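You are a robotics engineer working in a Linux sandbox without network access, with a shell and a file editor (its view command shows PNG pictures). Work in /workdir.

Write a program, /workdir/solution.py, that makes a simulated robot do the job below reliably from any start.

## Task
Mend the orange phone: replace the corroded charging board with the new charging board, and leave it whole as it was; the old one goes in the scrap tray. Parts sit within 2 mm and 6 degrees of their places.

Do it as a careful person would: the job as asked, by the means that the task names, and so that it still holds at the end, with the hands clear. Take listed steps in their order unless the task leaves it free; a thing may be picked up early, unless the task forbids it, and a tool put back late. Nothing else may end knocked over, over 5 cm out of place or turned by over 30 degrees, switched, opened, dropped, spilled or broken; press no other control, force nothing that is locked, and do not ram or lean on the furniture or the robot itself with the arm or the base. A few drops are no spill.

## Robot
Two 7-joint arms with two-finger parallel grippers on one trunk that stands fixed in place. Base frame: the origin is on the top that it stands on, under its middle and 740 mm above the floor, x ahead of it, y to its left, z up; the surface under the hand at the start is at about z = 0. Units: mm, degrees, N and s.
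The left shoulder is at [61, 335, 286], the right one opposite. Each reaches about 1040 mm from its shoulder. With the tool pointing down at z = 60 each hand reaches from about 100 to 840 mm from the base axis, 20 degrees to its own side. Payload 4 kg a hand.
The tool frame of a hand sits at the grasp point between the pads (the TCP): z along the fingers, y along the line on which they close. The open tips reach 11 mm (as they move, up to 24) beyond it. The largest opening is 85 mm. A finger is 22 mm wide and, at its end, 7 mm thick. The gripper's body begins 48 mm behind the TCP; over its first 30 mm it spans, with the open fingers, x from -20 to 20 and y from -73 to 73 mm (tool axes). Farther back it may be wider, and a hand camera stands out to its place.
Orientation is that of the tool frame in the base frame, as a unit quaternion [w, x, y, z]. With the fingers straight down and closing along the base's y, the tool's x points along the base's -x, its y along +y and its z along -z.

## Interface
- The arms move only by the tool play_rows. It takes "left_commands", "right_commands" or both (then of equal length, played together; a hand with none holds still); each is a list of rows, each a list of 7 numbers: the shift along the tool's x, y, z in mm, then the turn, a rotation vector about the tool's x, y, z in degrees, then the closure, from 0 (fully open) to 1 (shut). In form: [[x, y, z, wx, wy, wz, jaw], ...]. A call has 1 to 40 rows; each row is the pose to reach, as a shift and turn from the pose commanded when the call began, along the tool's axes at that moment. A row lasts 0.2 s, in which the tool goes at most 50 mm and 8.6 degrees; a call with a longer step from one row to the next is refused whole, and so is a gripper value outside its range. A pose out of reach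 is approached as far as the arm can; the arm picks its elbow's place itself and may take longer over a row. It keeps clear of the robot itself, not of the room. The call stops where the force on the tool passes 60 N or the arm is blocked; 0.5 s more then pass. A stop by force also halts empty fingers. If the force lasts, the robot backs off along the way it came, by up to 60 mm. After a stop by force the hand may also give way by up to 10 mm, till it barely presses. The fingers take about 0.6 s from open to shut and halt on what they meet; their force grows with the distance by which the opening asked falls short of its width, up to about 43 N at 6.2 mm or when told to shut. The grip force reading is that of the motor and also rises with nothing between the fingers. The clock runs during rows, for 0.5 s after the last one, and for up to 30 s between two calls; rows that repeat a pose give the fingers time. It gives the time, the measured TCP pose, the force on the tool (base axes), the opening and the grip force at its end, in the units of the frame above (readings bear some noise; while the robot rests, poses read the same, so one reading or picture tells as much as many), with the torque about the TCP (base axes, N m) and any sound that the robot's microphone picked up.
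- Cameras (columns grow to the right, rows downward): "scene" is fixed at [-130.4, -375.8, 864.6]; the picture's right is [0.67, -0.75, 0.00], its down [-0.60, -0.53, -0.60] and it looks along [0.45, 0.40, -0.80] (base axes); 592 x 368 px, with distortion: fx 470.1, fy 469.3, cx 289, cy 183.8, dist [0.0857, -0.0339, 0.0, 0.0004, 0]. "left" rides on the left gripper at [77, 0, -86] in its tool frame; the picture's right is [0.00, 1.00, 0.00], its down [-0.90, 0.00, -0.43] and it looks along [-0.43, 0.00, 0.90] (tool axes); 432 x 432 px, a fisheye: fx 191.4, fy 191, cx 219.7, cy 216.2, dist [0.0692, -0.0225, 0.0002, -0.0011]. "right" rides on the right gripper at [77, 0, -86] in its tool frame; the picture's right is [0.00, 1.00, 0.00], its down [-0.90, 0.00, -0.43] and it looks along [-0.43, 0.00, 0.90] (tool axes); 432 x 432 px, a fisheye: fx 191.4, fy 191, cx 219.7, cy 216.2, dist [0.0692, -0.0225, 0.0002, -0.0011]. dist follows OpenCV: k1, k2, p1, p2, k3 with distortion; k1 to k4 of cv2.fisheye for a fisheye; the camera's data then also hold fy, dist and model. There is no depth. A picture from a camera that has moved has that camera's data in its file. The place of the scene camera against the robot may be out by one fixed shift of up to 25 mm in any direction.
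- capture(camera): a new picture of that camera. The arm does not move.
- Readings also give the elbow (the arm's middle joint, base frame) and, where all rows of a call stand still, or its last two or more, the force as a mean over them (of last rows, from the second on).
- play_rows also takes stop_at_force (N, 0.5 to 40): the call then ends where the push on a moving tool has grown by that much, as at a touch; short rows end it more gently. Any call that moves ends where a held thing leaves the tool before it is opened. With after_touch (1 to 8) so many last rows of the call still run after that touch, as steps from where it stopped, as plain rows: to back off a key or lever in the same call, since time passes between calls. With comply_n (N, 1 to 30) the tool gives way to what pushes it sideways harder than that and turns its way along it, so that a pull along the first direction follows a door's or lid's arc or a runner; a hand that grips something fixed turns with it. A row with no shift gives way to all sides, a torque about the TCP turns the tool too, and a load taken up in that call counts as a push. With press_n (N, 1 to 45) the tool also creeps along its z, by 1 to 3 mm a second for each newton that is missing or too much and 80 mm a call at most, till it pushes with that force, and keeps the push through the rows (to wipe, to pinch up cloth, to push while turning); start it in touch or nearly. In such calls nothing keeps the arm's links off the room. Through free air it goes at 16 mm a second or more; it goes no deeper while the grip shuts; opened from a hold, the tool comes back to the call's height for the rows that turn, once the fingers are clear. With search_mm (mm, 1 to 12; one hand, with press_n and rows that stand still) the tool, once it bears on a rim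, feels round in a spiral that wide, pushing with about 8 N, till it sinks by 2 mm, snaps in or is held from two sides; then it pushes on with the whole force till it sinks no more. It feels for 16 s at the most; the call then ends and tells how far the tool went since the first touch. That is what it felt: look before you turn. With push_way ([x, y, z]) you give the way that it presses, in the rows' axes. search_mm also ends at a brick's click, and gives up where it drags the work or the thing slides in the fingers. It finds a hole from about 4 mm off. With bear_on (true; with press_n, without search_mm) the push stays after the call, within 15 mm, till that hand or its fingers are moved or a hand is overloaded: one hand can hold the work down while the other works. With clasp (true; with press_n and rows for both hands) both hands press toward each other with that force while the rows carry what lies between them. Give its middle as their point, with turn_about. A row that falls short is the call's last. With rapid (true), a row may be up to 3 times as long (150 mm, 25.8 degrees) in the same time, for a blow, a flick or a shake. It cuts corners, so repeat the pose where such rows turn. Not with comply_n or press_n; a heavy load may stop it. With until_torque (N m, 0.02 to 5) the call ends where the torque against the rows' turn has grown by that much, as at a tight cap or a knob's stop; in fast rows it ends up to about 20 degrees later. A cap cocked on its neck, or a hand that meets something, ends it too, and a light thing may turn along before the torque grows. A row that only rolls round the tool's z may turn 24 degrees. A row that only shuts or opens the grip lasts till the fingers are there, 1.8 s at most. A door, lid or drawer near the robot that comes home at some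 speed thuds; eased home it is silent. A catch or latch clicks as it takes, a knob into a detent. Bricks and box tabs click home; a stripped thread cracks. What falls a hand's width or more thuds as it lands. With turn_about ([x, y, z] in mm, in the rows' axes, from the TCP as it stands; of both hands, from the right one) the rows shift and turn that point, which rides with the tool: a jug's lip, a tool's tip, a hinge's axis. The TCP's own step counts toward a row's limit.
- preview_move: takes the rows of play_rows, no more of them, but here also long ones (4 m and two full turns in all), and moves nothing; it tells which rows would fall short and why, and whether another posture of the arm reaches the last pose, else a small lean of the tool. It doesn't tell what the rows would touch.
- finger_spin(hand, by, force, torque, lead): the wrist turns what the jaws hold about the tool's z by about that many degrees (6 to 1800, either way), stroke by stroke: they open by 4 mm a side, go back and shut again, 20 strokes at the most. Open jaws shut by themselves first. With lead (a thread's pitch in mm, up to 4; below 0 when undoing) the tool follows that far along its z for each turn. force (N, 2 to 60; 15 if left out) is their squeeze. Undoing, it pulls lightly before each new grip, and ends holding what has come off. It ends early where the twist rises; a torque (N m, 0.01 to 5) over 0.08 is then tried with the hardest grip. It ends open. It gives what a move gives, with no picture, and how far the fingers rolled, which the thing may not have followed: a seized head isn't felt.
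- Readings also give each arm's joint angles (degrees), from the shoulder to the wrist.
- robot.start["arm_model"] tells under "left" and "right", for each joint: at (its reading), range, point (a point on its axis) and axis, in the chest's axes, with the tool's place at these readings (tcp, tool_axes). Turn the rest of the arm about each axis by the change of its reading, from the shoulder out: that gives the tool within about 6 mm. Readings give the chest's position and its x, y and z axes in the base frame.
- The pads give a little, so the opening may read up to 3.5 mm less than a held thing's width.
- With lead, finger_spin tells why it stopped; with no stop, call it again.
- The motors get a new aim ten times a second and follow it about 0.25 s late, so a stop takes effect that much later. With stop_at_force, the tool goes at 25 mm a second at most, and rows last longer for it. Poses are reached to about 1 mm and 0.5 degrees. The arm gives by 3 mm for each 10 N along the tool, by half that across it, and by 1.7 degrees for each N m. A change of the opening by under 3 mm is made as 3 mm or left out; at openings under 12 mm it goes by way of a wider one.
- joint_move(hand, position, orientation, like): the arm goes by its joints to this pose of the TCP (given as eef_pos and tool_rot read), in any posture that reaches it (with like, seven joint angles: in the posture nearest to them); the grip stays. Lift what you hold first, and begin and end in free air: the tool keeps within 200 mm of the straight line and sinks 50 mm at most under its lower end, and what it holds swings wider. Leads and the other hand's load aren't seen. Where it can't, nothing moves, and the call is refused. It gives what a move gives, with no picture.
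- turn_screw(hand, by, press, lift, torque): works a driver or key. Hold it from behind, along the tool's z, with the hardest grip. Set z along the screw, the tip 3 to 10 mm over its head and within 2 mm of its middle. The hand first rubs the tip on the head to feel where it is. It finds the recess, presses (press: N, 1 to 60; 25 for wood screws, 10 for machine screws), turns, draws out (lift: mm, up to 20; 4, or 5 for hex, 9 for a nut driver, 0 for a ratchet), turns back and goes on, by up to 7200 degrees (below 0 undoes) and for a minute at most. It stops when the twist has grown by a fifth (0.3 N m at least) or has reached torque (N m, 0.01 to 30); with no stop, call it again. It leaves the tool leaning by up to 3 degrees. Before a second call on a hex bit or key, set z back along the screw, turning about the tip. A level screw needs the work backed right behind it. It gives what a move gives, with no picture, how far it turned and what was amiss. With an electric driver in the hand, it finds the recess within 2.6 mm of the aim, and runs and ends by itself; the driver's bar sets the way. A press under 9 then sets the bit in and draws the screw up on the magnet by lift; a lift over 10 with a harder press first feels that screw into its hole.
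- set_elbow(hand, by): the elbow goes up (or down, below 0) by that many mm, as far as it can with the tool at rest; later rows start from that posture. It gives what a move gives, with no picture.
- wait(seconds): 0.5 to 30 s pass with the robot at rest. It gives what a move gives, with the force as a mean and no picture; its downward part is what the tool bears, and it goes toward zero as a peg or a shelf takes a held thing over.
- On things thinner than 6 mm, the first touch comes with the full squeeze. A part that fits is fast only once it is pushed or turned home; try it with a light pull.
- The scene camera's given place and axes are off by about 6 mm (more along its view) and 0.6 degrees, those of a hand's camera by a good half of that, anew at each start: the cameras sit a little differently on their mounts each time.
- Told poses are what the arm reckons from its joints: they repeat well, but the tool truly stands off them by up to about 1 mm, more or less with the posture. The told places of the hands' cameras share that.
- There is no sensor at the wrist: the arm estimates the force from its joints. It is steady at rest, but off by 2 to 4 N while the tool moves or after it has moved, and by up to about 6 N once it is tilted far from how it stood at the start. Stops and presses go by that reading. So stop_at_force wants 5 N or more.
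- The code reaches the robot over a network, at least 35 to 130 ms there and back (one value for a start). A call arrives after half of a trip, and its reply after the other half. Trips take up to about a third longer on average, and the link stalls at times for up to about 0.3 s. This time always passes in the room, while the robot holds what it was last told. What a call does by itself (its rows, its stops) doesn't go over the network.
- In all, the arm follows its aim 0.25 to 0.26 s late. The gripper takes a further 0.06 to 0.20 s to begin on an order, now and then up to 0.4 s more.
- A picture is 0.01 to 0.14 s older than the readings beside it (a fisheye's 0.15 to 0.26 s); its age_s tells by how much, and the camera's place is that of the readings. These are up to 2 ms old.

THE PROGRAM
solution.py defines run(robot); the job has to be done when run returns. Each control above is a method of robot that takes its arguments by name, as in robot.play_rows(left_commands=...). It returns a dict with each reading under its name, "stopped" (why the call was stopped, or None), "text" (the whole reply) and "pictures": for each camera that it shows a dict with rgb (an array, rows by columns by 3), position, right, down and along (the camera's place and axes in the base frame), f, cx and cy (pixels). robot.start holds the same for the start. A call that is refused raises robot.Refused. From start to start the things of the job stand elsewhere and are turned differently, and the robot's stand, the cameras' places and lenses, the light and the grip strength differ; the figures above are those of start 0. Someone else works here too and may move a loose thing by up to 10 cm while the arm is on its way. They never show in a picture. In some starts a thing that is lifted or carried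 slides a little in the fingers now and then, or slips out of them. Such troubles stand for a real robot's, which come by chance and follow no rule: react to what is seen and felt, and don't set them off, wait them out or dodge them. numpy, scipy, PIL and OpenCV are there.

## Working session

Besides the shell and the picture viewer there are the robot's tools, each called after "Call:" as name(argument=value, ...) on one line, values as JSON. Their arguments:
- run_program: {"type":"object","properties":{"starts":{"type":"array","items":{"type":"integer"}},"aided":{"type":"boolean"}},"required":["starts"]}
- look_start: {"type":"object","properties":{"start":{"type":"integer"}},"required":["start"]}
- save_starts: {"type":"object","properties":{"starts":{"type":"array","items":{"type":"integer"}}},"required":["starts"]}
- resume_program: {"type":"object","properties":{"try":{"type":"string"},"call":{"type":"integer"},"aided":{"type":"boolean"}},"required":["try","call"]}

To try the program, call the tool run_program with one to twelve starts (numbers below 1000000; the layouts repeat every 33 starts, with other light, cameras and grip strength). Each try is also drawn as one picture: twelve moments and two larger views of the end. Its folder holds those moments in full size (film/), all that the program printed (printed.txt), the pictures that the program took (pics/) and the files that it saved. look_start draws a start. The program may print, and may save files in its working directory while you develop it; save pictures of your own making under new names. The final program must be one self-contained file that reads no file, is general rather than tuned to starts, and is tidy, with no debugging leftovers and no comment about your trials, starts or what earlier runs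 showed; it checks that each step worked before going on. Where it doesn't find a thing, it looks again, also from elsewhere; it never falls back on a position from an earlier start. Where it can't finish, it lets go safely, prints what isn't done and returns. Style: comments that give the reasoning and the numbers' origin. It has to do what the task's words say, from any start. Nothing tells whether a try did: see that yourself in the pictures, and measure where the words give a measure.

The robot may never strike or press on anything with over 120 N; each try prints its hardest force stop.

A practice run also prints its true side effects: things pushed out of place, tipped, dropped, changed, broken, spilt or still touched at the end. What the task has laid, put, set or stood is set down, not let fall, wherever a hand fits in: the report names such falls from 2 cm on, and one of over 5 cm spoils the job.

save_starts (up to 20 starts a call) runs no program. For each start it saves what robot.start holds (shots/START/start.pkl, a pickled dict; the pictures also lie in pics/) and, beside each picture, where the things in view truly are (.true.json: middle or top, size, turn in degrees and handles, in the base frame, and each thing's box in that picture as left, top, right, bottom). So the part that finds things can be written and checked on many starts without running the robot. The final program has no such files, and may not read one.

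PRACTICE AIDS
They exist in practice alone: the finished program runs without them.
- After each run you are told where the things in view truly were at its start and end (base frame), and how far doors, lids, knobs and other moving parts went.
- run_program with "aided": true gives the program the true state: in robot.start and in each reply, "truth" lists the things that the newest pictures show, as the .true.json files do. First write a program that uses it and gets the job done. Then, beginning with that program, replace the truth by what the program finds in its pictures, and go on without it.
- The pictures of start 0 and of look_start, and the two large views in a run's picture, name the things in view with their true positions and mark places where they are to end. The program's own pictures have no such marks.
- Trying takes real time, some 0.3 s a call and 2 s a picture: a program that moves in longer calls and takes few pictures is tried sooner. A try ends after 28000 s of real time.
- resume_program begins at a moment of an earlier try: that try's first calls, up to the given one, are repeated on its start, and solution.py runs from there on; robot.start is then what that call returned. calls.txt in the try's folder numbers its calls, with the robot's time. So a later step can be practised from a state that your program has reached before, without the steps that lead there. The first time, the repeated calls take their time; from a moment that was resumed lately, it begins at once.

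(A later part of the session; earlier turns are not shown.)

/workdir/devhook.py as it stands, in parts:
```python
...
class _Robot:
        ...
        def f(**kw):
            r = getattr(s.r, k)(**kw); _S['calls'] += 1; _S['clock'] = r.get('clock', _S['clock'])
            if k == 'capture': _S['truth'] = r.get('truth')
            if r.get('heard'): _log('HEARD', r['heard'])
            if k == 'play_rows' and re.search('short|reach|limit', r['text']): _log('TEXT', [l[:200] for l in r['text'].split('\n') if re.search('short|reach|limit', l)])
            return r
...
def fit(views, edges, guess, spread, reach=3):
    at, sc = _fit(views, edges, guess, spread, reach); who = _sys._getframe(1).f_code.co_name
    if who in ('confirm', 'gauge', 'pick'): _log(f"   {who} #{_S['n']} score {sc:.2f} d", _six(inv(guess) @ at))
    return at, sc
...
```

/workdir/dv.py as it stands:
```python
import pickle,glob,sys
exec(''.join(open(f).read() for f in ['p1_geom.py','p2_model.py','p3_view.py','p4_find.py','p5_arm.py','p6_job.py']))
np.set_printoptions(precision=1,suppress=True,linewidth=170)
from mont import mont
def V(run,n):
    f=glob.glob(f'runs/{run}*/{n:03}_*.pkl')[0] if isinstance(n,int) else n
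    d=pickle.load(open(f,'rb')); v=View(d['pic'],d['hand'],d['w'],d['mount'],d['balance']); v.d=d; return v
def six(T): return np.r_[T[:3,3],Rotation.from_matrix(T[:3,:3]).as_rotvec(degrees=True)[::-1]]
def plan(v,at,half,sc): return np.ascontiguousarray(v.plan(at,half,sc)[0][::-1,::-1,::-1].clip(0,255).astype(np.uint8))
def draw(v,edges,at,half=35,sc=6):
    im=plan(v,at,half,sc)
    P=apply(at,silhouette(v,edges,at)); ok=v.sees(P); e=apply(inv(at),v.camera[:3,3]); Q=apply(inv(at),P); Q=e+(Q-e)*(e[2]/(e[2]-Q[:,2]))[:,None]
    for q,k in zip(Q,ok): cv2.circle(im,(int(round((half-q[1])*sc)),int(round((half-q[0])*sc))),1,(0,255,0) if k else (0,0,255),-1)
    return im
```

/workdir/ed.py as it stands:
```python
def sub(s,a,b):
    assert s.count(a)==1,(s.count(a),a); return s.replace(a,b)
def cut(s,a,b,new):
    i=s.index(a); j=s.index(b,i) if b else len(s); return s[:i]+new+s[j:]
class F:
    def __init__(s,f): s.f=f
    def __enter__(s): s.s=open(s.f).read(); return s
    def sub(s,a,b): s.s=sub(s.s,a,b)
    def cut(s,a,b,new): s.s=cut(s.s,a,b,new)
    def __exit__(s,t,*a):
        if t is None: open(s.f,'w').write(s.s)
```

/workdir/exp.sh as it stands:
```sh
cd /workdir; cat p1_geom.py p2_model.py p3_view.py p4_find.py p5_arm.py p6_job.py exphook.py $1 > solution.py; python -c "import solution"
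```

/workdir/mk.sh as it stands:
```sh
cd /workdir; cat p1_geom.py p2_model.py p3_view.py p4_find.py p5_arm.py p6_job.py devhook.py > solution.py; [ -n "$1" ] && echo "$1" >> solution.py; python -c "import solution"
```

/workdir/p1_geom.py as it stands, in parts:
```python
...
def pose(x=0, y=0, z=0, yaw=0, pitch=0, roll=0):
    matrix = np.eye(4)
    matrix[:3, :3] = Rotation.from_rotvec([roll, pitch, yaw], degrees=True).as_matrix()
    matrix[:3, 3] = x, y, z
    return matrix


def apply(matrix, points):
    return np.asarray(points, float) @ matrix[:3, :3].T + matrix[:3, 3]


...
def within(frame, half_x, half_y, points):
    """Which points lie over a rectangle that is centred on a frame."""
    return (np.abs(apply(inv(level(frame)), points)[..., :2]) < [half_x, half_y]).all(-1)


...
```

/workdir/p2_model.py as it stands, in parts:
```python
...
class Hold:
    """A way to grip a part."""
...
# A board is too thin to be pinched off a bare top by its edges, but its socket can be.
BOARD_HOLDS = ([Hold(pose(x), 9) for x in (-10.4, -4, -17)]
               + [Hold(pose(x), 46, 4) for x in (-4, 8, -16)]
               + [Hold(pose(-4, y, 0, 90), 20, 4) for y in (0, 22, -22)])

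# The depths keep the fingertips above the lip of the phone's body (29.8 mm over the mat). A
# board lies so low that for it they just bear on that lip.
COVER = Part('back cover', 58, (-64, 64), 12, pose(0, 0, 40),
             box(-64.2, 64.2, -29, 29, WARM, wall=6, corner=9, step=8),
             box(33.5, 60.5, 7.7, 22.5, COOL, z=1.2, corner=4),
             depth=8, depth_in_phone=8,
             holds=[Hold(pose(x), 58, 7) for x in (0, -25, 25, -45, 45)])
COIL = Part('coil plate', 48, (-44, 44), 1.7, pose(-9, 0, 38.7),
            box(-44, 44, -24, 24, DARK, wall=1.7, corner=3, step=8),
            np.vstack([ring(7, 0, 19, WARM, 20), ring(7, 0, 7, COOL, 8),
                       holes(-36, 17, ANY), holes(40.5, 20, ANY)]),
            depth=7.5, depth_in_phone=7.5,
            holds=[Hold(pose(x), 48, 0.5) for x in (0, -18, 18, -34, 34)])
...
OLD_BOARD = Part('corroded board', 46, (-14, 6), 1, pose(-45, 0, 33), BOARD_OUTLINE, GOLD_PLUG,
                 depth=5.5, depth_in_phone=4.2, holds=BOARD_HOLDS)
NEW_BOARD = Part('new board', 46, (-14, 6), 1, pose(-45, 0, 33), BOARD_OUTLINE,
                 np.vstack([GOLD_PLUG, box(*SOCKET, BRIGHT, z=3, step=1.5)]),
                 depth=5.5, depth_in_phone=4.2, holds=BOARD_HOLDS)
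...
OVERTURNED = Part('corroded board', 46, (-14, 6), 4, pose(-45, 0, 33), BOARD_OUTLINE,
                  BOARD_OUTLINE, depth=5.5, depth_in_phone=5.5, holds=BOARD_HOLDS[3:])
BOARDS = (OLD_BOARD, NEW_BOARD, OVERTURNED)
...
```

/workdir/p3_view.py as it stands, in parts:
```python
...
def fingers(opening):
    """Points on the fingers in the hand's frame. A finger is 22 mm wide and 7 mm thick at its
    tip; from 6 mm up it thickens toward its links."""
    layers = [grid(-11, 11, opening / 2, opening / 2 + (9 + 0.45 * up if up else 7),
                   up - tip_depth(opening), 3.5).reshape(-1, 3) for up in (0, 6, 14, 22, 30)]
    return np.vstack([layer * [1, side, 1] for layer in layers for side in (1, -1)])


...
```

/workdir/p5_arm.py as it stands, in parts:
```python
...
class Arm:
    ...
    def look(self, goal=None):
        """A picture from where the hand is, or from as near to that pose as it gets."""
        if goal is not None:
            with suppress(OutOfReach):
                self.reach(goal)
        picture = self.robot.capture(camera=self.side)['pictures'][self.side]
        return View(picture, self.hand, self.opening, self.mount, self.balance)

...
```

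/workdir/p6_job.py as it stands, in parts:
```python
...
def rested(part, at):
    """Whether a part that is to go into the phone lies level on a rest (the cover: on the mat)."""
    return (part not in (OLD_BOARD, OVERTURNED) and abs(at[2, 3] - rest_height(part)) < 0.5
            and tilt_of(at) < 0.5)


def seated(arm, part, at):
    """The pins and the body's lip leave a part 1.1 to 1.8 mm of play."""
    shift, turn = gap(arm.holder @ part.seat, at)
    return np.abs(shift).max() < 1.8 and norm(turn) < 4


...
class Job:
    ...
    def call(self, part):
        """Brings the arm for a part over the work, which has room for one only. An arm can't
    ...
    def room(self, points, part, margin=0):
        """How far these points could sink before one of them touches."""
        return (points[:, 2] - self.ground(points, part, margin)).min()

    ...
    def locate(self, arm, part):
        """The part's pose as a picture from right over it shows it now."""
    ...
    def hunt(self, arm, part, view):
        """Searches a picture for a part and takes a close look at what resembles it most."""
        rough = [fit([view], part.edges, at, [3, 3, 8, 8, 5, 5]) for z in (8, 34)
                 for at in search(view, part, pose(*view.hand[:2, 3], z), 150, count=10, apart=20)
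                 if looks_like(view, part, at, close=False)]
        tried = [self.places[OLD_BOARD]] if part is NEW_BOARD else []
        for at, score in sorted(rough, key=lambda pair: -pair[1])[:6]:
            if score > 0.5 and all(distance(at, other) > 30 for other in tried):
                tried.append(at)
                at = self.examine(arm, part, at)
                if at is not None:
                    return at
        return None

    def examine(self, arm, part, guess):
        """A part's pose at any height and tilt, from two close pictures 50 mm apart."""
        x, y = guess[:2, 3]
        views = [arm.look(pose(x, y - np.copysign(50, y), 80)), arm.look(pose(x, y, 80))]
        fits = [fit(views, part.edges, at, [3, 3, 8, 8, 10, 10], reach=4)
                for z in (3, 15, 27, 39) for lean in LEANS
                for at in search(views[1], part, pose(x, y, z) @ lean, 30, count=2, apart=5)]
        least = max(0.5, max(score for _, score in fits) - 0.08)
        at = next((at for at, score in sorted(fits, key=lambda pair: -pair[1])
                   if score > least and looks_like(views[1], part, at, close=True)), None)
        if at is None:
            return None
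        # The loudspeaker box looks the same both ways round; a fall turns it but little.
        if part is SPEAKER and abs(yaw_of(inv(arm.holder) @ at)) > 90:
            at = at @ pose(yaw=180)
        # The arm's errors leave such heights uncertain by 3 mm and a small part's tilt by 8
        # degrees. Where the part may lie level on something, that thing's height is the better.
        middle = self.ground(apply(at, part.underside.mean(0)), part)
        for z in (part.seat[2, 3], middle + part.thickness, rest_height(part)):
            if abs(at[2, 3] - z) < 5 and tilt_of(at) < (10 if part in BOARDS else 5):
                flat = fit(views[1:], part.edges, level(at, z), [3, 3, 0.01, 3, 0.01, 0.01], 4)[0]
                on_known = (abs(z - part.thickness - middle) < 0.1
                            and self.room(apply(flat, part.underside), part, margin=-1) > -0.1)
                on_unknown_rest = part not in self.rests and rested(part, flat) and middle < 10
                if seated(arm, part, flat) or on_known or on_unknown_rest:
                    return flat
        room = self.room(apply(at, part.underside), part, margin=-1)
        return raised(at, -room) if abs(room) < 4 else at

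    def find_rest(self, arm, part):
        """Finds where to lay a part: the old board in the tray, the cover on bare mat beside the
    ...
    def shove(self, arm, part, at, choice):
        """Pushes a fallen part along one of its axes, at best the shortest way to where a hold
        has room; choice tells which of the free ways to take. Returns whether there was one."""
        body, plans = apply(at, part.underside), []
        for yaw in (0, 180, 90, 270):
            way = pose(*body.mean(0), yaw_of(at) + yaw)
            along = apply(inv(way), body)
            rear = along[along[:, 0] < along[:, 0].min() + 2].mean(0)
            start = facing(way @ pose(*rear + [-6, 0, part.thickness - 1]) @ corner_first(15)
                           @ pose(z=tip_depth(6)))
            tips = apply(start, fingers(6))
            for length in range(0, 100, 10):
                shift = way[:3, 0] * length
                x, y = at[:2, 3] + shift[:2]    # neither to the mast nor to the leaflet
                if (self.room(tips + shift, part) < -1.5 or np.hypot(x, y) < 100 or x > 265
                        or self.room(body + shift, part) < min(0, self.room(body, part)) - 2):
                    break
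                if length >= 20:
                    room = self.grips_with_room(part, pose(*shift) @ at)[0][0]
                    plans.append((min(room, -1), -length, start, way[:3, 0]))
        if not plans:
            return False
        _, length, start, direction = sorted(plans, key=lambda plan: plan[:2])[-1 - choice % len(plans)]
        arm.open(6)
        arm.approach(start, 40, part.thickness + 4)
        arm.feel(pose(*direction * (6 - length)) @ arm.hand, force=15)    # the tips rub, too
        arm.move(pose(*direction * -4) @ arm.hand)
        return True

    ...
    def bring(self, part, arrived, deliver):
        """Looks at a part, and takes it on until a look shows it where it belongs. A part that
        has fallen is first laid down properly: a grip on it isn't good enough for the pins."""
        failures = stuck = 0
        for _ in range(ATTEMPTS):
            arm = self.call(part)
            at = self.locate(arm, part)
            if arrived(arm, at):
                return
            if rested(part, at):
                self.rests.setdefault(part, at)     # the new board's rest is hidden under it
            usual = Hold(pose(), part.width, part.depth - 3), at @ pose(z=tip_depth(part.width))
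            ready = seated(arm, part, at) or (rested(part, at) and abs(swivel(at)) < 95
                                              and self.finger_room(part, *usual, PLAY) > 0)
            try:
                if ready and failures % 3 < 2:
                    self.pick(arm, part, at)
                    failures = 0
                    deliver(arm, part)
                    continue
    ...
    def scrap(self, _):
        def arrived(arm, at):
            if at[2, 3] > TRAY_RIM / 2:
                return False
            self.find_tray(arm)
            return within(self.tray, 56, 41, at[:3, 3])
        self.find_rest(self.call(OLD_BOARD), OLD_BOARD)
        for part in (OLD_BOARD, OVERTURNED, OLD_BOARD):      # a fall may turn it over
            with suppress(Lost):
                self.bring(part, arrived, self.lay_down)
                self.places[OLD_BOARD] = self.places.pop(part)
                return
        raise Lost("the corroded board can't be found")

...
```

View /workdir/v/a.png

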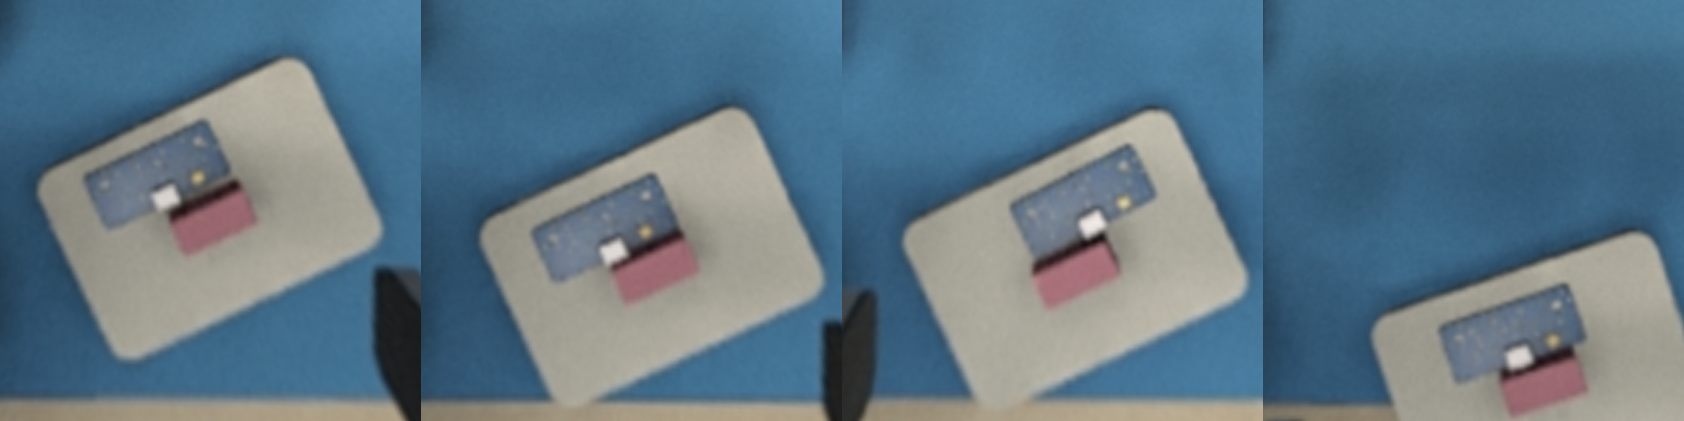

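```bash
cd /workdir && python - <<'E'
from ed import *
with F('p2_model.py') as f:
    f.cut("BOARD_HOLDS = (","# The depths keep","""SOCKET_HOLDS = [Hold(pose(x), 9) for x in (-10.4, -5, 0, -17)]
EDGE_HOLDS = ([Hold(pose(x), 46, 4) for x in (-4, 8, -16)]
              + [Hold(pose(-4, y, 0, 90), 20, 4) for y in (0, 22, -22)])

""")
    f.s=f.s.replace("holds=BOARD_HOLDS[3:]","holds=EDGE_HOLDS").replace("holds=BOARD_HOLDS","holds=SOCKET_HOLDS + EDGE_HOLDS")
with F('p6_job.py') as f:
    f.sub("""            if rested(part, at):
                self.rests.setdefault(part, at)     # the new board's rest is hidden under it
""","")
    f.sub("""        tried = [self.places[OLD_BOARD]] if part is NEW_BOARD else []
""","""        # The boards are much alike, so neither is looked for where the other is known to lie.
        tried = [at for other, at in self.places.items() if {part, other} <= set(BOARDS)]
""")
    f.sub("""        least = max(0.5, max(score for _, score in fits) - 0.08)
""","""        # Chance edges can fit two thirds of a small part; the fingers hide a third of a large one.
        least = max(0.55 if part in (COVER, COIL) else 0.75, max(fit[1] for fit in fits) - 0.08)
""".replace("max(fit[1] for fit in fits) - 0.08","best - 0.08").replace("        # Chance","        best = max(score for _, score in fits)\n        # Chance"))
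    f.cut("                on_known = (abs","        room = self.room(apply(at, part.underside)","""                room = self.room(apply(flat, part.underside), part, margin=-1)
                if seated(arm, part, flat) or (z == middle + part.thickness and room > -0.1):
                    return flat
                if rested(part, flat) and room > 5:     # on a rest that is new or has been moved
                    self.rests[part] = flat
                    return flat
""")
    f.sub("""            tips = apply(start, fingers(6))
""","""            tips = apply(start, fingers(6))
            if part is NEW_BOARD and within(self.rests[part], 37, 50, start[:3, 3]):
                continue        # the fingers would drag the light pad along
""")
    f.sub("""        self.find_rest(self.call(OLD_BOARD), OLD_BOARD)
""","""        arm = self.call(OLD_BOARD)
        self.find_rest(arm, OLD_BOARD)
        self.locate(arm, NEW_BOARD)     # before the old one is taken out, which is like it
""")
E
grep -n "def scrap" -A16 p6_job.py
```

```text
487:    def scrap(self, _):
488-        def arrived(arm, at):
489-            if at[2, 3] > TRAY_RIM / 2:
490-                return False
491-            self.find_tray(arm)
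492-            return within(self.tray, 56, 41, at[:3, 3])
493-        arm = self.call(OLD_BOARD)
494-        self.find_rest(arm, OLD_BOARD)
495-        self.locate(arm, NEW_BOARD)     # before the old one is taken out, which is like it
496-        for part in (OLD_BOARD, OVERTURNED, OLD_BOARD):      # a fall may turn it over
497-            with suppress(Lost):
498-                self.bring(part, arrived, self.lay_down)
499-                self.places[OLD_BOARD] = self.places.pop(part)
500-                return
501-        raise Lost("the corroded board can't be found")
502-
503-    def put_in(self, part):
```

```bash
cd /workdir && sh mk.sh "ATTEMPTS=20; SEED=3; MOST=1; INJECT={'oran':.35,'coil':.5,'loud':.5,'corr':.5,'new ':.5}"
```

```text
(no output)
```

Call:
run_program(starts=[50,55,57,58,59,60], aided=true)

```text
start 50: the program ran to its end; ended at 600 s after 318 calls; force stops 0; side effects: none; picture: runs/060_start50/film.png
truly, at the start (base frame, mm): new charging board middle [74.0, -186.0, 15.0], turned -84.0 degrees; phone body middle [187.0, 10.0, 31.0], turned -90.0 degrees; orange back cover middle [187.0, 10.0, 34.0], turned -90.0 degrees; scrap tray top [231.0, -135.0, 4.0], turned -134.0 degrees; leaflet middle [478.0, -128.0, 133.0], turned -86.0 degrees; scrap tray middle [231.0, -135.0, 12.0], turned -134.0 degrees; parts board middle [177.0, 195.0, 7.0], turned -90.0 degrees
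truly, at the end (base frame, mm): rugged phone battery middle [184.0, 10.0, 32.0], turned -90.0 degrees; new charging board middle [139.0, 11.0, 34.0], turned -90.0 degrees; loudspeaker box middle [143.0, 11.0, 35.0], turned -90.0 degrees; coil plate middle [178.0, 11.0, 38.0], turned -90.0 degrees; phone body middle [187.0, 10.0, 31.0], turned -90.0 degrees; orange back cover middle [187.0, 10.0, 34.0], turned -90.0 degrees; corroded charging board middle [227.0, -135.0, 6.0], turned -90.0 degrees; scrap tray top [231.0, -135.0, 4.0], turned -134.0 degrees; leaflet middle [478.0, -128.0, 133.0], turned -86.0 degrees; scrap tray middle [231.0, -135.0, 12.0], turned -134.0 degrees; parts board middle [177.0, 195.0, 7.0], turned -90.0 degrees

start 55: the program ran to its end; ended at 722 s after 357 calls; force stops 0; side effects: none; picture: runs/060_start55/film.png
truly, at the start (base frame, mm): new charging board middle [45.0, -122.0, 15.0], turned -64.0 degrees; phone body middle [187.0, 10.0, 31.0], turned -90.0 degrees; orange back cover middle [187.0, 10.0, 34.0], turned -90.0 degrees; scrap tray top [213.0, -162.0, 4.0], turned -105.0 degrees; leaflet middle [478.0, -53.0, 133.0], turned -104.0 degrees; parts board middle [177.0, 195.0, 7.0], turned -90.0 degrees; scrap tray middle [213.0, -162.0, 12.0], turned -105.0 degrees
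truly, at the end (base frame, mm): rugged phone battery middle [184.0, 10.0, 32.0], turned -90.0 degrees; new charging board middle [45.0, -122.0, 15.0], turned -64.0 degrees; loudspeaker box middle [207.0, 240.0, 15.0], turned -78.0 degrees; coil plate middle [177.0, 161.0, 14.0], turned -90.0 degrees; phone body middle [187.0, 10.0, 31.0], turned -90.0 degrees; orange back cover middle [53.0, 166.0, 6.0], turned 0.0 degrees; corroded charging board middle [176.0, -87.0, 2.0], turned -114.0 degrees; scrap tray top [213.0, -162.0, 4.0], turned -105.0 degrees; leaflet middle [478.0, -53.0, 133.0], turned -104.0 degrees; scrap tray middle [213.0, -162.0, 12.0], turned -105.0 degrees; parts board middle [177.0, 195.0, 7.0], turned -90.0 degrees

start 57: the program ran to its end; ended at 794 s after 399 calls; force stops 0; side effects: none; picture: runs/060_start57/film.png
truly, at the start (base frame, mm): new charging board middle [80.0, -185.0, 15.0], turned -114.0 degrees; phone body middle [187.0, -40.0, 31.0], turned -90.0 degrees; orange back cover middle [187.0, -40.0, 34.0], turned -90.0 degrees; scrap tray top [237.0, -215.0, 4.0], turned -90.0 degrees; leaflet middle [493.0, -112.0, 133.0], turned -89.0 degrees
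truly, at the end (base frame, mm): rugged phone battery middle [184.0, -40.0, 32.0], turned -90.0 degrees; new charging board middle [138.0, -39.0, 34.0], turned -90.0 degrees; loudspeaker box middle [142.0, -40.0, 35.0], turned -90.0 degrees; coil plate middle [178.0, -40.0, 38.0], turned -90.0 degrees; phone body middle [187.0, -40.0, 31.0], turned -90.0 degrees; orange back cover middle [187.0, -40.0, 34.0], turned -90.0 degrees; corroded charging board middle [239.0, -219.0, 6.0], turned 0.0 degrees; scrap tray top [237.0, -215.0, 4.0], turned -90.0 degrees; leaflet middle [493.0, -112.0, 133.0], turned -89.0 degrees; scrap tray middle [237.0, -215.0, 12.0], turned -90.0 degrees; parts board middle [179.0, 144.0, 7.0], turned -89.0 degrees

start 58: the program ran to its end; ended at 878 s after 459 calls; force stops 0; side effects: none; picture: runs/060_start58/film.png
truly, at the start (base frame, mm): new charging board middle [106.0, -175.0, 15.0], turned -103.0 degrees; phone body middle [187.0, -40.0, 31.0], turned -90.0 degrees; orange back cover middle [187.0, -40.0, 34.0], turned -90.0 degrees; scrap tray top [237.0, -215.0, 4.0], turned -90.0 degrees; leaflet middle [447.0, 42.0, 133.0], turned -84.0 degrees
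truly, at the end (base frame, mm): rugged phone battery middle [184.0, -40.0, 32.0], turned -90.0 degrees; new charging board middle [138.0, -40.0, 34.0], turned -90.0 degrees; loudspeaker box middle [142.0, -40.0, 35.0], turned -90.0 degrees; coil plate middle [177.0, -40.0, 38.0], turned -90.0 degrees; phone body middle [187.0, -40.0, 31.0], turned -90.0 degrees; orange back cover middle [187.0, -40.0, 34.0], turned -90.0 degrees; corroded charging board middle [233.0, -215.0, 6.0], turned -92.0 degrees; scrap tray top [237.0, -215.0, 4.0], turned -90.0 degrees; scrap tray middle [237.0, -215.0, 12.0], turned -90.0 degrees; leaflet middle [447.0, 42.0, 133.0], turned -84.0 degrees; parts board middle [177.0, 145.0, 7.0], turned -90.0 degrees

start 59: the program ran to its end; ended at 641 s after 345 calls; force stops 0; side effects: none; picture: runs/060_start59/film.png
truly, at the start (base frame, mm): new charging board middle [104.0, -137.0, 15.0], turned -66.0 degrees; phone body middle [187.0, 10.0, 31.0], turned -90.0 degrees; orange back cover middle [187.0, 10.0, 34.0], turned -90.0 degrees; scrap tray top [237.0, -165.0, 4.0], turned -90.0 degrees; leaflet middle [456.0, 38.0, 133.0], turned -99.0 degrees; scrap tray middle [237.0, -165.0, 12.0], turned -90.0 degrees; parts board middle [177.0, 195.0, 7.0], turned -90.0 degrees
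truly, at the end (base frame, mm): rugged phone battery middle [184.0, 10.0, 32.0], turned -90.0 degrees; new charging board middle [138.0, 10.0, 34.0], turned -90.0 degrees; loudspeaker box middle [142.0, 10.0, 35.0], turned -90.0 degrees; coil plate middle [178.0, 10.0, 38.0], turned -90.0 degrees; phone body middle [187.0, 10.0, 31.0], turned -90.0 degrees; orange back cover middle [187.0, 10.0, 34.0], turned -90.0 degrees; corroded charging board middle [230.0, -165.0, 6.0], turned -90.0 degrees; scrap tray top [237.0, -165.0, 4.0], turned -90.0 degrees; leaflet middle [456.0, 38.0, 133.0], turned -99.0 degrees; scrap tray middle [237.0, -165.0, 12.0], turned -90.0 degrees; parts board middle [177.0, 195.0, 7.0], turned -90.0 degrees

start 60: the program ran to its end; ended at 883 s after 450 calls; force stops 0; side effects: none; picture: runs/060_start60/film.png
truly, at the start (base frame, mm): new charging board middle [51.0, -156.0, 15.0], turned -108.0 degrees; phone body middle [187.0, -40.0, 31.0], turned -90.0 degrees; orange back cover middle [187.0, -40.0, 34.0], turned -90.0 degrees; scrap tray top [237.0, -215.0, 4.0], turned -90.0 degrees; leaflet middle [474.0, -26.0, 133.0], turned -99.0 degrees
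truly, at the end (base frame, mm): rugged phone battery middle [184.0, -40.0, 32.0], turned -90.0 degrees; new charging board middle [138.0, -40.0, 34.0], turned -90.0 degrees; loudspeaker box middle [142.0, -40.0, 35.0], turned -90.0 degrees; coil plate middle [178.0, -39.0, 38.0], turned -90.0 degrees; phone body middle [187.0, -40.0, 31.0], turned -90.0 degrees; orange back cover middle [187.0, -40.0, 34.0], turned -90.0 degrees; corroded charging board middle [233.0, -214.0, 6.0], turned -90.0 degrees; scrap tray top [237.0, -215.0, 4.0], turned -90.0 degrees; scrap tray middle [237.0, -215.0, 12.0], turned -90.0 degrees; leaflet middle [474.0, -26.0, 133.0], turned -99.0 degrees; parts board middle [177.0, 145.0, 7.0], turned -90.0 degrees
```

```bash
cd /workdir; python rec.py 060 1 | cut -c1-260
```

```text
== 060_start50 OK [318 600] END 3 drops
== 060_start55 FAIL [357 722] END 3 drops
    @181 corroded board [175 -71 50] T(176,-87,2 y-24 t0) 
        0 at [178 -87 -1 -14 -6 -20] #83 10 best -9 use -9 w9 [-10 0] [-14 -6 -20] T(176,-87,2 y-24 t0) SHOVE False [129 -150 150 -0 -0 0] are stopped before they reach it Stopped: the corroded board can't be found
== 060_start57 OK [399 794] END 5 drops
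== 060_start58 OK [459 878] END 2 drops
    @108 corroded board [204 -153 50] T(202,-130,2 y9 t0) 
        0 at [204 -129 1 9 -0 -0] #28 10 best -3 use -3 w20 [-4 0] [-81 -0 0] T(202,-130,2 y9 t0) SHOVE True [200 -131 26 9 -15 1]  
        1 at [183 -133 0 16 -10 -12] #33 10 best -5 use -5 w9 [0 0] [16 -10 -12] T(181,-133,2 y9 t0) SHOVE True [177 -134 26 17 -15 2]  
        2 at [162 -139 2 19 -10 -3] #38 10 best -6 use -7 w9 [-5 0] [19 -10 -3] T(160,-140,2 y17 t0) SHOVE False [130 -150 150 -0 0 -0] are stopped before they reach it 
        3 at [163 -139 4 21 -20 -5] #43 10 best -6 use -10 w9 [-10 0] [21 -20 -5] T(160,-140,2 y17 t0) SHOVE False [130 -150 150 -0 0 0] are stopped before they reach it 
        4 at [164 -138 6 20 3 -9] #48 6 best 0 use -1 w46 [-16 0] [21 -1 -8] T(160,-140,2 y17 t0) closed to 43.1 mm 
        ... use -6 w9 [0 0] [20 -9 -4] T(161,-142,2 y16 t0) SHOVE False [131 -150 150 -0 0 0] GOT 9.0
== 060_start59 OK [345 641] END 4 drops
== 060_start60 OK [450 883] END 6 drops
22 of 23
```

```bash
cd /workdir && grep -v '^$' runs/060_start55/printed.txt | sed -n '/DROP corr/,$p' | grep -E "examine|LOC" | cut -c1-170 | head -30; python - <<'E'
from dv import *
ims=[]
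for r,n,c in (('060_start55',81,(176,-87)),('060_start55',82,(176,-87)),('060_start58',37,(160,-140))):
    v=V(r,n); ims.append(plan(v,pose(*c,1),70,3.5))
cv2.imwrite('v/a.png',np.hstack(ims))
E
```

```text
[191 344]    examine #37 corroded board [180.5 -90.    7.  -25.2  -2.   -0.4] None
[199 364]    examine #41 corroded board [179.2 -92.1  -7.1 -19.7  -4.    0.2] None
[205 379]    examine #44 corroded board [178.1 -93.3  15.7 -24.5   2.3  -5.8] None
[213 398]    examine #47 corroded board [100.5 201.6  17.7   0.7  10.8  -2.7] None
[221 414]    examine #50 corroded board [ 97.  205.5   8.8   0.9  12.5  -0.6] None
[226 425]    examine #52 corroded board [ 99.9 135.5  12.5   3.1  15.2  -2.7] None
[231 436]    examine #54 corroded board [ 98.4 168.7  10.7  -0.3  12.2  -0.5] None
[238 451]    examine #57 corroded board [  90.1  135.    18.  -178.6   -4.7   -3.5] None
[244 463]    examine #59 corroded board [ 99.3 202.6  26.3  -1.2  -7.8   3. ] None
[250 476]    examine #62 corroded board [238.2   9.   -5.8 -85.1   4.6  13.2] None
[256 490]    examine #65 corroded board [240.7  16.7   8.5 -82.3  10.1  20. ] None
[274 527]    examine #74 corroded board [ 159.  -109.8   12.5  172.4   -2.9    2.6] None
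[282 545]    examine #78 corroded board [180.6 -88.7   4.5 -21.6  -4.1  -5.5] None
[288 558]    examine #81 corroded board [178.3 -92.9  14.2 -24.8   1.6  -5.9] [178.3 -86.6  -0.8 -13.9  -6.4 -20.4]
[288 558] LOC corroded board [178.3 -86.6  -0.8 -13.9  -6.4 -20.4] T(176,-87,2 y-24 t0)
[307 596]    examine #87 corroded board [179.4 -91.6  -5.6 -18.7  -4.8  -1. ] None
[313 611]    examine #90 corroded board [180.2 -89.6   5.7 -25.1  -1.7  -1. ] None
[321 630]    examine #94 corroded board [177.2 -95.5  23.  -24.4   0.5 -10.5] None
[329 648]    examine #97 corroded board [100.5 201.6  17.1   0.6  10.8  -1.9] None
[334 661]    examine #99 corroded board [  89.2  133.6    4.7 -178.5   -0.2   19.7] None
[342 678]    examine #102 corroded board [ 96.6 207.9  12.4  -0.    1.3   1.2] None
[350 692]    examine #105 corroded board [ 98.2 203.6   9.8   0.2  14.7   0.2] None
[355 703]    examine #107 corroded board [116.5 139.9  34.2   0.9   5.8   0.2] None
```

View /workdir/v/a.png

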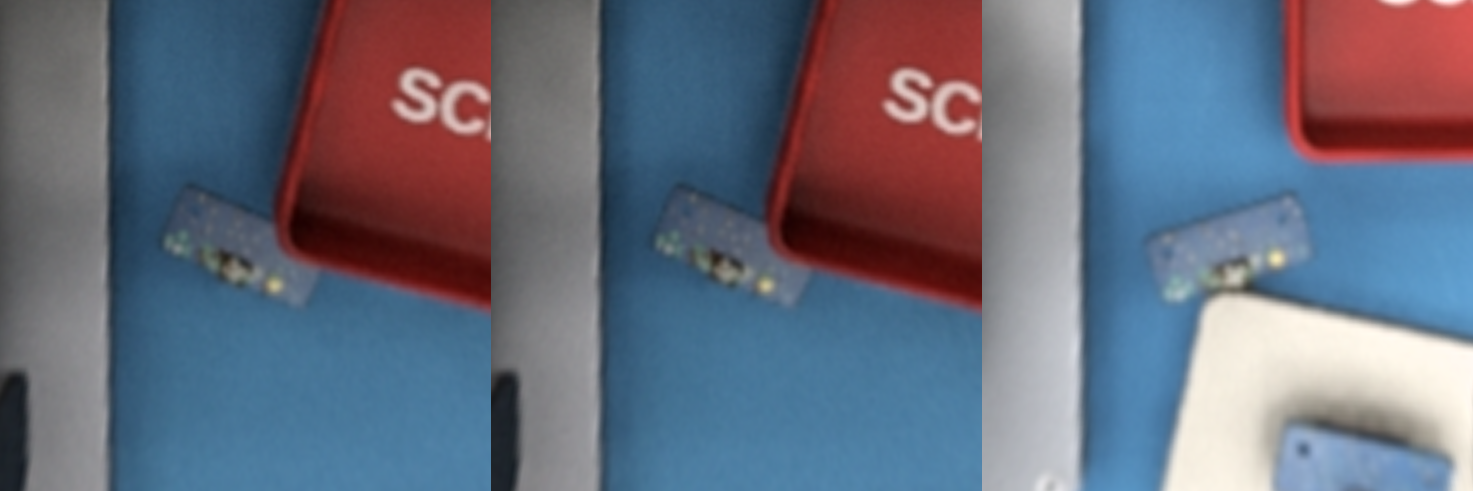

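```bash
cd /workdir && python - <<'E'
from ed import *
with F('p6_job.py') as f:
    f.cut('''        """A part's pose at any height and tilt, from two''',"        fits = [fit(views","""        \"\"\"A part's pose at any height and tilt, from two close pictures. Where the mast leaves
        room, the first has the camera right over the part, so that no rim hides it.\"\"\"
        x, y = guess[:2, 3]
        aside = pose(-np.clip(x - 80, 0, 65), -np.copysign(45, y))
        views = [arm.look(at @ pose(x, y, 80)) for at in (aside, pose())]
""")
    f.sub("""by 3 mm and a small part's tilt by 8
        # degrees.""","""by 3 mm and a board's tilt by up to 20
        # degrees.""")
    f.sub("(10 if part in BOARDS else 5)","(20 if part in BOARDS else 5)")
E
sh mk.sh "ATTEMPTS=20; SEED=3; MOST=1; INJECT={'oran':.35,'coil':.5,'loud':.5,'corr':.5,'new ':.5}"; grep -n "" runs/060_start55/calls.txt | sed -n '150,152p'; grep -n "PICK corr" -B6 runs/060_start55/printed.txt | cut -c1-150
```

```text
150:150 278.4 s joint_move
151:151 286.6 s joint_move
152:152 287.6 s play_rows
55-[166 303]    examine #32 new board [  40.9 -119.7    5.4   24.8   -1.3    1.6] [  47.7 -120.5   14.    26.7   -0.     0. ]
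56-[166 303] LOC new board [  47.7 -120.5   14.    26.7   -0.     0. ] T(45,-122,15 y26 t0)
57-[168 314]    confirm #33 score 1.00 d [-0.1  0.4  0.  -0.2  0.  -0. ]
58-[168 314] LOC corroded board [141.5  10.4  32.7  -0.1   0.   -0. ] T(138,10,34 y0 t0) seat [-0.1  0.4  0.  -0.2]
59-[172 320]    feel False [141.5   9.6  50.5   0.    0.3   0. ] left 1.0 F [-0.5 -0.1  0.3]
60-[176 326]    feel False [141.5   9.9  59.4   0.    0.2  -0.2] left 0.5 F [-0.4  0.1 -1.5]
61:[176 326] PICK corroded board [ -0.1   0.  -18.2   0.    0.    0. ] w 45.9 depth 3.3
```

Call:
run_program(starts=[55,58,61,62,63,64], aided=true)

```text
start 55: the program ran to its end; ended at 1185 s after 602 calls; force stops 0; side effects: none; picture: runs/061_start55/film.png
truly, at the start (base frame, mm): new charging board middle [45.0, -122.0, 15.0], turned -64.0 degrees; phone body middle [187.0, 10.0, 31.0], turned -90.0 degrees; orange back cover middle [187.0, 10.0, 34.0], turned -90.0 degrees; scrap tray top [213.0, -162.0, 4.0], turned -105.0 degrees; leaflet middle [478.0, -53.0, 133.0], turned -104.0 degrees; parts board middle [177.0, 195.0, 7.0], turned -90.0 degrees; scrap tray middle [213.0, -162.0, 12.0], turned -105.0 degrees
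truly, at the end (base frame, mm): rugged phone battery middle [184.0, 10.0, 32.0], turned -90.0 degrees; new charging board middle [57.0, -109.0, 7.0], turned -65.0 degrees; loudspeaker box middle [207.0, 239.0, 15.0], turned -78.0 degrees; coil plate middle [178.0, 160.0, 14.0], turned -90.0 degrees; phone body middle [187.0, 10.0, 31.0], turned -90.0 degrees; orange back cover middle [52.0, 167.0, 6.0], turned 0.0 degrees; corroded charging board middle [211.0, -162.0, 6.0], turned -90.0 degrees; scrap tray top [213.0, -163.0, 4.0], turned -105.0 degrees; leaflet middle [478.0, -53.0, 133.0], turned -104.0 degrees; scrap tray middle [213.0, -163.0, 12.0], turned -105.0 degrees; parts board middle [177.0, 195.0, 7.0], turned -90.0 degrees

start 58: the program ran to its end; ended at 464 s after 260 calls; force stops 0; side effects: none; picture: runs/061_start58/film.png
truly, at the start (base frame, mm): new charging board middle [106.0, -175.0, 15.0], turned -103.0 degrees; phone body middle [187.0, -40.0, 31.0], turned -90.0 degrees; orange back cover middle [187.0, -40.0, 34.0], turned -90.0 degrees; scrap tray top [237.0, -215.0, 4.0], turned -90.0 degrees; leaflet middle [447.0, 42.0, 133.0], turned -84.0 degrees
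truly, at the end (base frame, mm): rugged phone battery middle [184.0, -40.0, 32.0], turned -90.0 degrees; new charging board middle [139.0, -40.0, 34.0], turned -90.0 degrees; loudspeaker box middle [142.0, -40.0, 35.0], turned -90.0 degrees; coil plate middle [178.0, -39.0, 38.0], turned -90.0 degrees; phone body middle [187.0, -40.0, 31.0], turned -90.0 degrees; orange back cover middle [187.0, -40.0, 34.0], turned -90.0 degrees; corroded charging board middle [234.0, -214.0, 6.0], turned -91.0 degrees; scrap tray top [237.0, -215.0, 4.0], turned -90.0 degrees; scrap tray middle [237.0, -215.0, 12.0], turned -90.0 degrees; leaflet middle [447.0, 42.0, 133.0], turned -84.0 degrees; parts board middle [177.0, 145.0, 7.0], turned -90.0 degrees

start 61: the program ran to its end; ended at 651 s after 353 calls; force stops 0; side effects: none; picture: runs/061_start61/film.png
truly, at the start (base frame, mm): new charging board middle [81.0, -175.0, 15.0], turned -105.0 degrees; phone body middle [187.0, -40.0, 31.0], turned -90.0 degrees; orange back cover middle [187.0, -40.0, 34.0], turned -90.0 degrees; scrap tray top [237.0, -215.0, 4.0], turned -90.0 degrees; leaflet middle [416.0, -173.0, 133.0], turned -87.0 degrees; scrap tray middle [237.0, -215.0, 12.0], turned -90.0 degrees
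truly, at the end (base frame, mm): rugged phone battery middle [184.0, -40.0, 32.0], turned -90.0 degrees; new charging board middle [138.0, -40.0, 34.0], turned -90.0 degrees; loudspeaker box middle [142.0, -40.0, 35.0], turned -90.0 degrees; coil plate middle [178.0, -40.0, 38.0], turned -90.0 degrees; phone body middle [187.0, -40.0, 31.0], turned -90.0 degrees; orange back cover middle [187.0, -40.0, 34.0], turned -90.0 degrees; corroded charging board middle [233.0, -214.0, 6.0], turned -90.0 degrees; scrap tray top [237.0, -215.0, 4.0], turned -90.0 degrees; leaflet middle [416.0, -173.0, 133.0], turned -87.0 degrees; scrap tray middle [237.0, -215.0, 12.0], turned -90.0 degrees; parts board middle [177.0, 145.0, 7.0], turned -90.0 degrees

start 62: the program ran to its end; ended at 555 s after 285 calls; force stops 0; side effects: none; picture: runs/061_start62/film.png
truly, at the start (base frame, mm): new charging board middle [77.0, -175.0, 15.0], turned -57.0 degrees; phone body middle [187.0, -40.0, 31.0], turned -90.0 degrees; orange back cover middle [187.0, -40.0, 34.0], turned -90.0 degrees; scrap tray top [237.0, -215.0, 4.0], turned -90.0 degrees; leaflet middle [436.0, -65.0, 133.0], turned -97.0 degrees; scrap tray middle [237.0, -215.0, 12.0], turned -90.0 degrees
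truly, at the end (base frame, mm): rugged phone battery middle [184.0, -40.0, 32.0], turned -90.0 degrees; new charging board middle [68.0, -183.0, 12.0], turned -56.0 degrees; loudspeaker box middle [208.0, 190.0, 15.0], turned -91.0 degrees; coil plate middle [178.0, 112.0, 14.0], turned -89.0 degrees; phone body middle [187.0, -40.0, 31.0], turned -90.0 degrees; orange back cover middle [53.0, 164.0, 6.0], turned 1.0 degrees; corroded charging board middle [234.0, -214.0, 6.0], turned -90.0 degrees; scrap tray top [237.0, -215.0, 4.0], turned -90.0 degrees; leaflet middle [436.0, -65.0, 133.0], turned -97.0 degrees; scrap tray middle [237.0, -215.0, 12.0], turned -90.0 degrees; parts board middle [177.0, 145.0, 7.0], turned -90.0 degrees

start 63: the program ran to its end; ended at 654 s after 328 calls; force stops 0; side effects: none; picture: runs/061_start63/film.png
truly, at the start (base frame, mm): new charging board middle [84.0, -148.0, 15.0], turned -115.0 degrees; phone body middle [187.0, 10.0, 31.0], turned -90.0 degrees; orange back cover middle [187.0, 10.0, 34.0], turned -90.0 degrees; scrap tray top [206.0, -136.0, 4.0], turned -85.0 degrees; leaflet middle [431.0, -126.0, 133.0], turned -108.0 degrees; parts board middle [177.0, 195.0, 7.0], turned -90.0 degrees; scrap tray middle [206.0, -136.0, 12.0], turned -85.0 degrees
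truly, at the end (base frame, mm): rugged phone battery middle [184.0, 10.0, 32.0], turned -90.0 degrees; new charging board middle [138.0, 10.0, 34.0], turned -90.0 degrees; loudspeaker box middle [143.0, 10.0, 35.0], turned -90.0 degrees; coil plate middle [178.0, 9.0, 38.0], turned -90.0 degrees; phone body middle [187.0, 10.0, 31.0], turned -90.0 degrees; orange back cover middle [187.0, 10.0, 34.0], turned -90.0 degrees; corroded charging board middle [203.0, -136.0, 6.0], turned -90.0 degrees; scrap tray top [206.0, -136.0, 4.0], turned -85.0 degrees; leaflet middle [431.0, -126.0, 133.0], turned -108.0 degrees; parts board middle [177.0, 195.0, 7.0], turned -90.0 degrees; scrap tray middle [206.0, -136.0, 12.0], turned -85.0 degrees

start 64: the program ran to its end; ended at 779 s after 352 calls; force stops 0; side effects: none; picture: runs/061_start64/film.png
truly, at the start (base frame, mm): new charging board middle [104.0, -215.0, 15.0], turned -85.0 degrees; phone body middle [187.0, -40.0, 31.0], turned -90.0 degrees; orange back cover middle [187.0, -40.0, 34.0], turned -90.0 degrees; scrap tray top [237.0, -215.0, 4.0], turned -90.0 degrees; leaflet middle [482.0, -39.0, 133.0], turned -100.0 degrees
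truly, at the end (base frame, mm): rugged phone battery middle [184.0, -40.0, 32.0], turned -90.0 degrees; new charging board middle [137.0, -39.0, 34.0], turned -90.0 degrees; loudspeaker box middle [152.0, -30.0, 37.0], turned -90.0 degrees; coil plate middle [170.0, 110.0, 14.0], turned -90.0 degrees; phone body middle [187.0, -40.0, 31.0], turned -90.0 degrees; orange back cover middle [54.0, 165.0, 6.0], turned 0.0 degrees; corroded charging board middle [233.0, -214.0, 6.0], turned -90.0 degrees; scrap tray top [237.0, -215.0, 4.0], turned -90.0 degrees; scrap tray middle [237.0, -215.0, 12.0], turned -90.0 degrees; leaflet middle [482.0, -39.0, 133.0], turned -100.0 degrees; parts board middle [177.0, 145.0, 7.0], turned -90.0 degrees; parts board middle [104.0, -215.0, 7.0], turned -85.0 degrees
```

```bash
cd /workdir; python rec.py 061 1 | cut -c1-260
```

```text
== 061_start55 FAIL [602 1185] END 4 drops
    @215 new board [59 -105 42] T(57,-109,7 y26 t0) 
        0 at [61 -107 7 26 0 -0] #46 1 best -2 use -2 w20 [-4 22] [-64 0 -0] T(57,-109,7 y26 t0) closed to 16.5 mm 
        1 at [62 -106 7 25 2 -1] #50 4 best -2 use -2 w46 [8 0] [25 -0 -0] T(58,-109,7 y26 t0) closed to 43.1 mm 
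        2 at [62 -107 7 26 6 -1] #54 10 best -4 use -5 w9 [-10 0] [26 6 -1] T(58,-109,7 y26 t0) SHOVE False [130 -150 150 0 0 -0] closed to 5.3 mm 
        3 at [61 -107 7 25 4 -0] #58 10 best -3 use -6 w9 [-5 0] [25 4 -0] T(58,-109,7 y26 t0) SHOVE False [131 -149 150 0 0 -0] are stopped before they reach it 
        4 at [61 -107 6 25 4 -0] #62 10 best -4 use -6 w9 [0 0] [25 4 -0] T(58,-109,7 y26 t0) SHOVE False [130 -150 150 0 -0 0] closed to 0.0 mm 
        ...0 -0 0 0] are stopped before they reach it Stopped: the new board doesn't get to its place
== 061_start58 OK [260 464] END 1 drops
== 061_start61 OK [353 651] END 3 drops
== 061_start62 FAIL [285 555] END 4 drops
    @177 new board [109 -111 56] T(106,-115,8 y42 t19) 
        0 at [109 -113 10 37 -14 18] #44 6 best 0 use 0 w9 [-10 0] [37 -14 18] T(106,-115,8 y42 t19) it is out of the arm's reach 
        1 at [109 -112 9 38 -16 16] #48 4 best 0 use 0 w9 [0 0] [38 -16 16] T(106,-115,8 y42 t19) GOT 9.0
    @238 new board [83 -167 48] T(68,-183,12 y34 t31) Stopped: the new board can't be found
== 061_start63 OK [328 654] END 4 drops
== 061_start64 FAIL [352 779] END 4 drops
    @262 loudspeaker box [147 -20 64] T(152,-30,37 y0 t129) Stopped: the loudspeaker box can't be found
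17 of 20
```

```bash
cd /workdir && grep -v '^$' runs/061_start55/printed.txt | sed -n '/DROP new/,$p' | cut -c1-170 | head -34;  grep -v '^$' runs/061_start62/printed.txt | sed -n '/\[238 /,$p' | cut -c1-170 | head -12
```

```text
[215 383] DROP new board [  59. -105.   42.] T(57,-109,7 y26 t0)
new board: injected
[223 393]    examine #45 new board [  61.  -106.8    6.9   25.4    1.3    0.3] [  61.1 -106.8    6.9   25.5    0.    -0.3]
[223 393] LOC new board [  61.1 -106.8    6.9   25.5    0.    -0.3] T(57,-109,7 y26 t0)
[225 404] REST new board [  46.9 -122.    14.    26.6]
[225 404] TRY 0 at [  61. -107.    7.   26.    0.   -0.] #46 1 best -2 use -2 w20 [-4. 22.] [-64.   0.  -0.]
[232 423]    feel True [ 47.8 -89.4  28.6 -64.6  -0.1  -0.2] left 8.3 F [-0.7  0.3 -0.4]
new board: the fingers closed to 16.5 mm
[244 440]    examine #49 new board [  61.6 -107.5    7.6   25.4   -2.9   -1.2] [  61.9 -106.4    7.5   25.3    1.6   -0.9]
[244 440] LOC new board [  61.9 -106.4    7.5   25.3    1.6   -0.9] T(58,-109,7 y26 t0)
[246 450] REST new board [  47.2 -121.5   14.    26.6]
[246 450] TRY 1 at [  62. -106.    7.   25.    2.   -1.] #50 4 best -2 use -2 w46 [8. 0.] [25. -0. -0.]
[262 478]    feel True [  68.8 -102.9   25.4   25.3    0.    -0.2] left 7.2 F [ 1.3 -0.7  0.1]
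new board: the fingers closed to 43.1 mm
[274 493]    examine #53 new board [  61.  -106.7    5.7   25.3    4.1   -2.6] [  61.5 -106.5    6.6   25.5    6.    -1. ]
[274 493] LOC new board [  61.5 -106.5    6.6   25.5    6.    -1. ] T(58,-109,7 y26 t0)
[276 501] REST new board [  47.6 -121.7   14.    24.8]
[276 501] TRY 2 at [  62. -107.    7.   26.    6.   -1.] #54 10 best -4 use -5 w9 [-10.   0.] [26.  6. -1.]
[276 501] SHOVE False [ 130. -150.  150.    0.    0.   -0.]
[285 521]    feel True [  55.1 -110.2   36.4   25.4    5.9   -1. ] left 15.2 F [ 0.9 -1.5  0.3]
new board: the fingers closed to 5.3 mm
[297 535]    examine #57 new board [  61.  -106.6    6.2   25.1    6.5   -1.5] [  61.4 -106.7    6.6   24.9    3.9   -0.3]
[297 535] LOC new board [  61.4 -106.7    6.6   24.9    3.9   -0.3] T(58,-109,7 y26 t0)
[299 546] REST new board [  47.6 -122.    14.    26.6]
[299 546] TRY 3 at [  61. -107.    7.   25.    4.   -0.] #58 10 best -3 use -6 w9 [-5.  0.] [25.  4. -0.]
[299 546] SHOVE False [ 131. -149.  150.    0.    0.   -0.]
[306 562]    feel True [  58.9 -108.7   36.5   24.8    3.8   -0.5] left 15.9 F [ 0.2  0.6 -0.2]
new board: the fingers are stopped before they reach it
[314 572]    examine #61 new board [  60.6 -107.     5.2   25.6    4.5   -2.3] [  61.2 -106.8    6.    24.8    4.3   -0.3]
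[314 572] LOC new board [  61.2 -106.8    6.    24.8    4.3   -0.3] T(58,-109,7 y26 t0)
[316 583] REST new board [  47.4 -121.8   14.    26.6]
[316 583] TRY 4 at [  61. -107.    6.   25.    4.   -0.] #62 10 best -4 use -6 w9 [0. 0.] [25.  4. -0.]
[316 583] SHOVE False [ 130. -150.  150.    0.   -0.    0.]
[322 599]    feel True [  62.9 -106.1   30.8   24.7    4.3   -0.3] left 11.2 F [-0.1  0.6  0.5]
[238 433] DROP new board [  83. -167.   48.] T(68,-183,12 y34 t31)
new board: injected
[246 443]    examine #51 new board [  70.3 -181.    12.2 -144.5   -4.8   -7.9] None
[254 461]    examine #55 new board [  84.6 -182.2   32.4 -152.3   16.1    1. ] None
[260 476]    examine #58 new board [  90.1 -184.1   32.1 -146.4    3.1    9.1] None
[267 496] TEXT ['left hand out of reach, approached as far as the arm can: row 3 (row 3: joint 4 at its end (1 is at the shoulder); short by 11.0 mm and 0.0 degrees)']
[269 498]    examine #62 new board [101.3 130.6  19.   -0.4   8.7   2.5] None
[277 521]    examine #66 new board [ 97.7 126.2   6.6  -0.4 -12.5  -0.2] None
[278 530] TEXT ['left hand out of reach, approached as far as the arm can: row 2 (row 2: joint 4 at its end (1 is at the shoulder); short by 24.0 mm and 0.0 degrees)']
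[281 532] TEXT ['left hand out of reach, approached as far as the arm can: row 2 (row 2: joint 4 at its end (1 is at the shoulder); short by 16.0 mm and 0.0 degrees)']
[283 534]    examine #68 new board [ 96.9 182.2   6.4   0.6  -9.4  -0.3] None
Stopped: the new board can't be found. Not done: put in the new board, put back the loudspeaker box, put back the coil plate, put back the back cover, press home the back
```

```bash
cd /workdir && grep -v '^$' runs/061_start55/printed.txt | sed -n '/DROP new/,$p' | grep -E -A3 "TRY.* w9 \[( ?-5|0)" | grep -v SHOVE | cut -c1-150 | head -40; python - <<'E'
from dv import *
ims=[]
for r,n,c,z in (('061_start55',61,(55,-112),6),('061_start55',65,(55,-112),6),('061_start62',50,(68,-183),12),('061_start62',51,(68,-183),12)):
    v=V(r,n); ims.append(plan(v,pose(*c,z),35,5.5))
cv2.imwrite('v/a.png',np.hstack(ims))
E
```

```text
[299 546] TRY 3 at [  61. -107.    7.   25.    4.   -0.] #58 10 best -3 use -6 w9 [-5.  0.] [25.  4. -0.]
[306 562]    feel True [  58.9 -108.7   36.5   24.8    3.8   -0.5] left 15.9 F [ 0.2  0.6 -0.2]
new board: the fingers are stopped before they reach it
--
[316 583] TRY 4 at [  61. -107.    6.   25.    4.   -0.] #62 10 best -4 use -6 w9 [0. 0.] [25.  4. -0.]
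[322 599]    feel True [  62.9 -106.1   30.8   24.7    4.3   -0.3] left 11.2 F [-0.1  0.6  0.5]
new board: the fingers closed to 0.0 mm
--
[496 956] TRY 13 at [  61. -107.    6.   25.    4.   -0.] #98 10 best -4 use -6 w9 [-5.  0.] [25.  4. -0.]
[501 970]    feel True [  58.2 -108.6   36.4   24.7    4.2   -0.3] left 16.5 F [-0.4  0.2 -0.1]
new board: the fingers are stopped before they reach it
```

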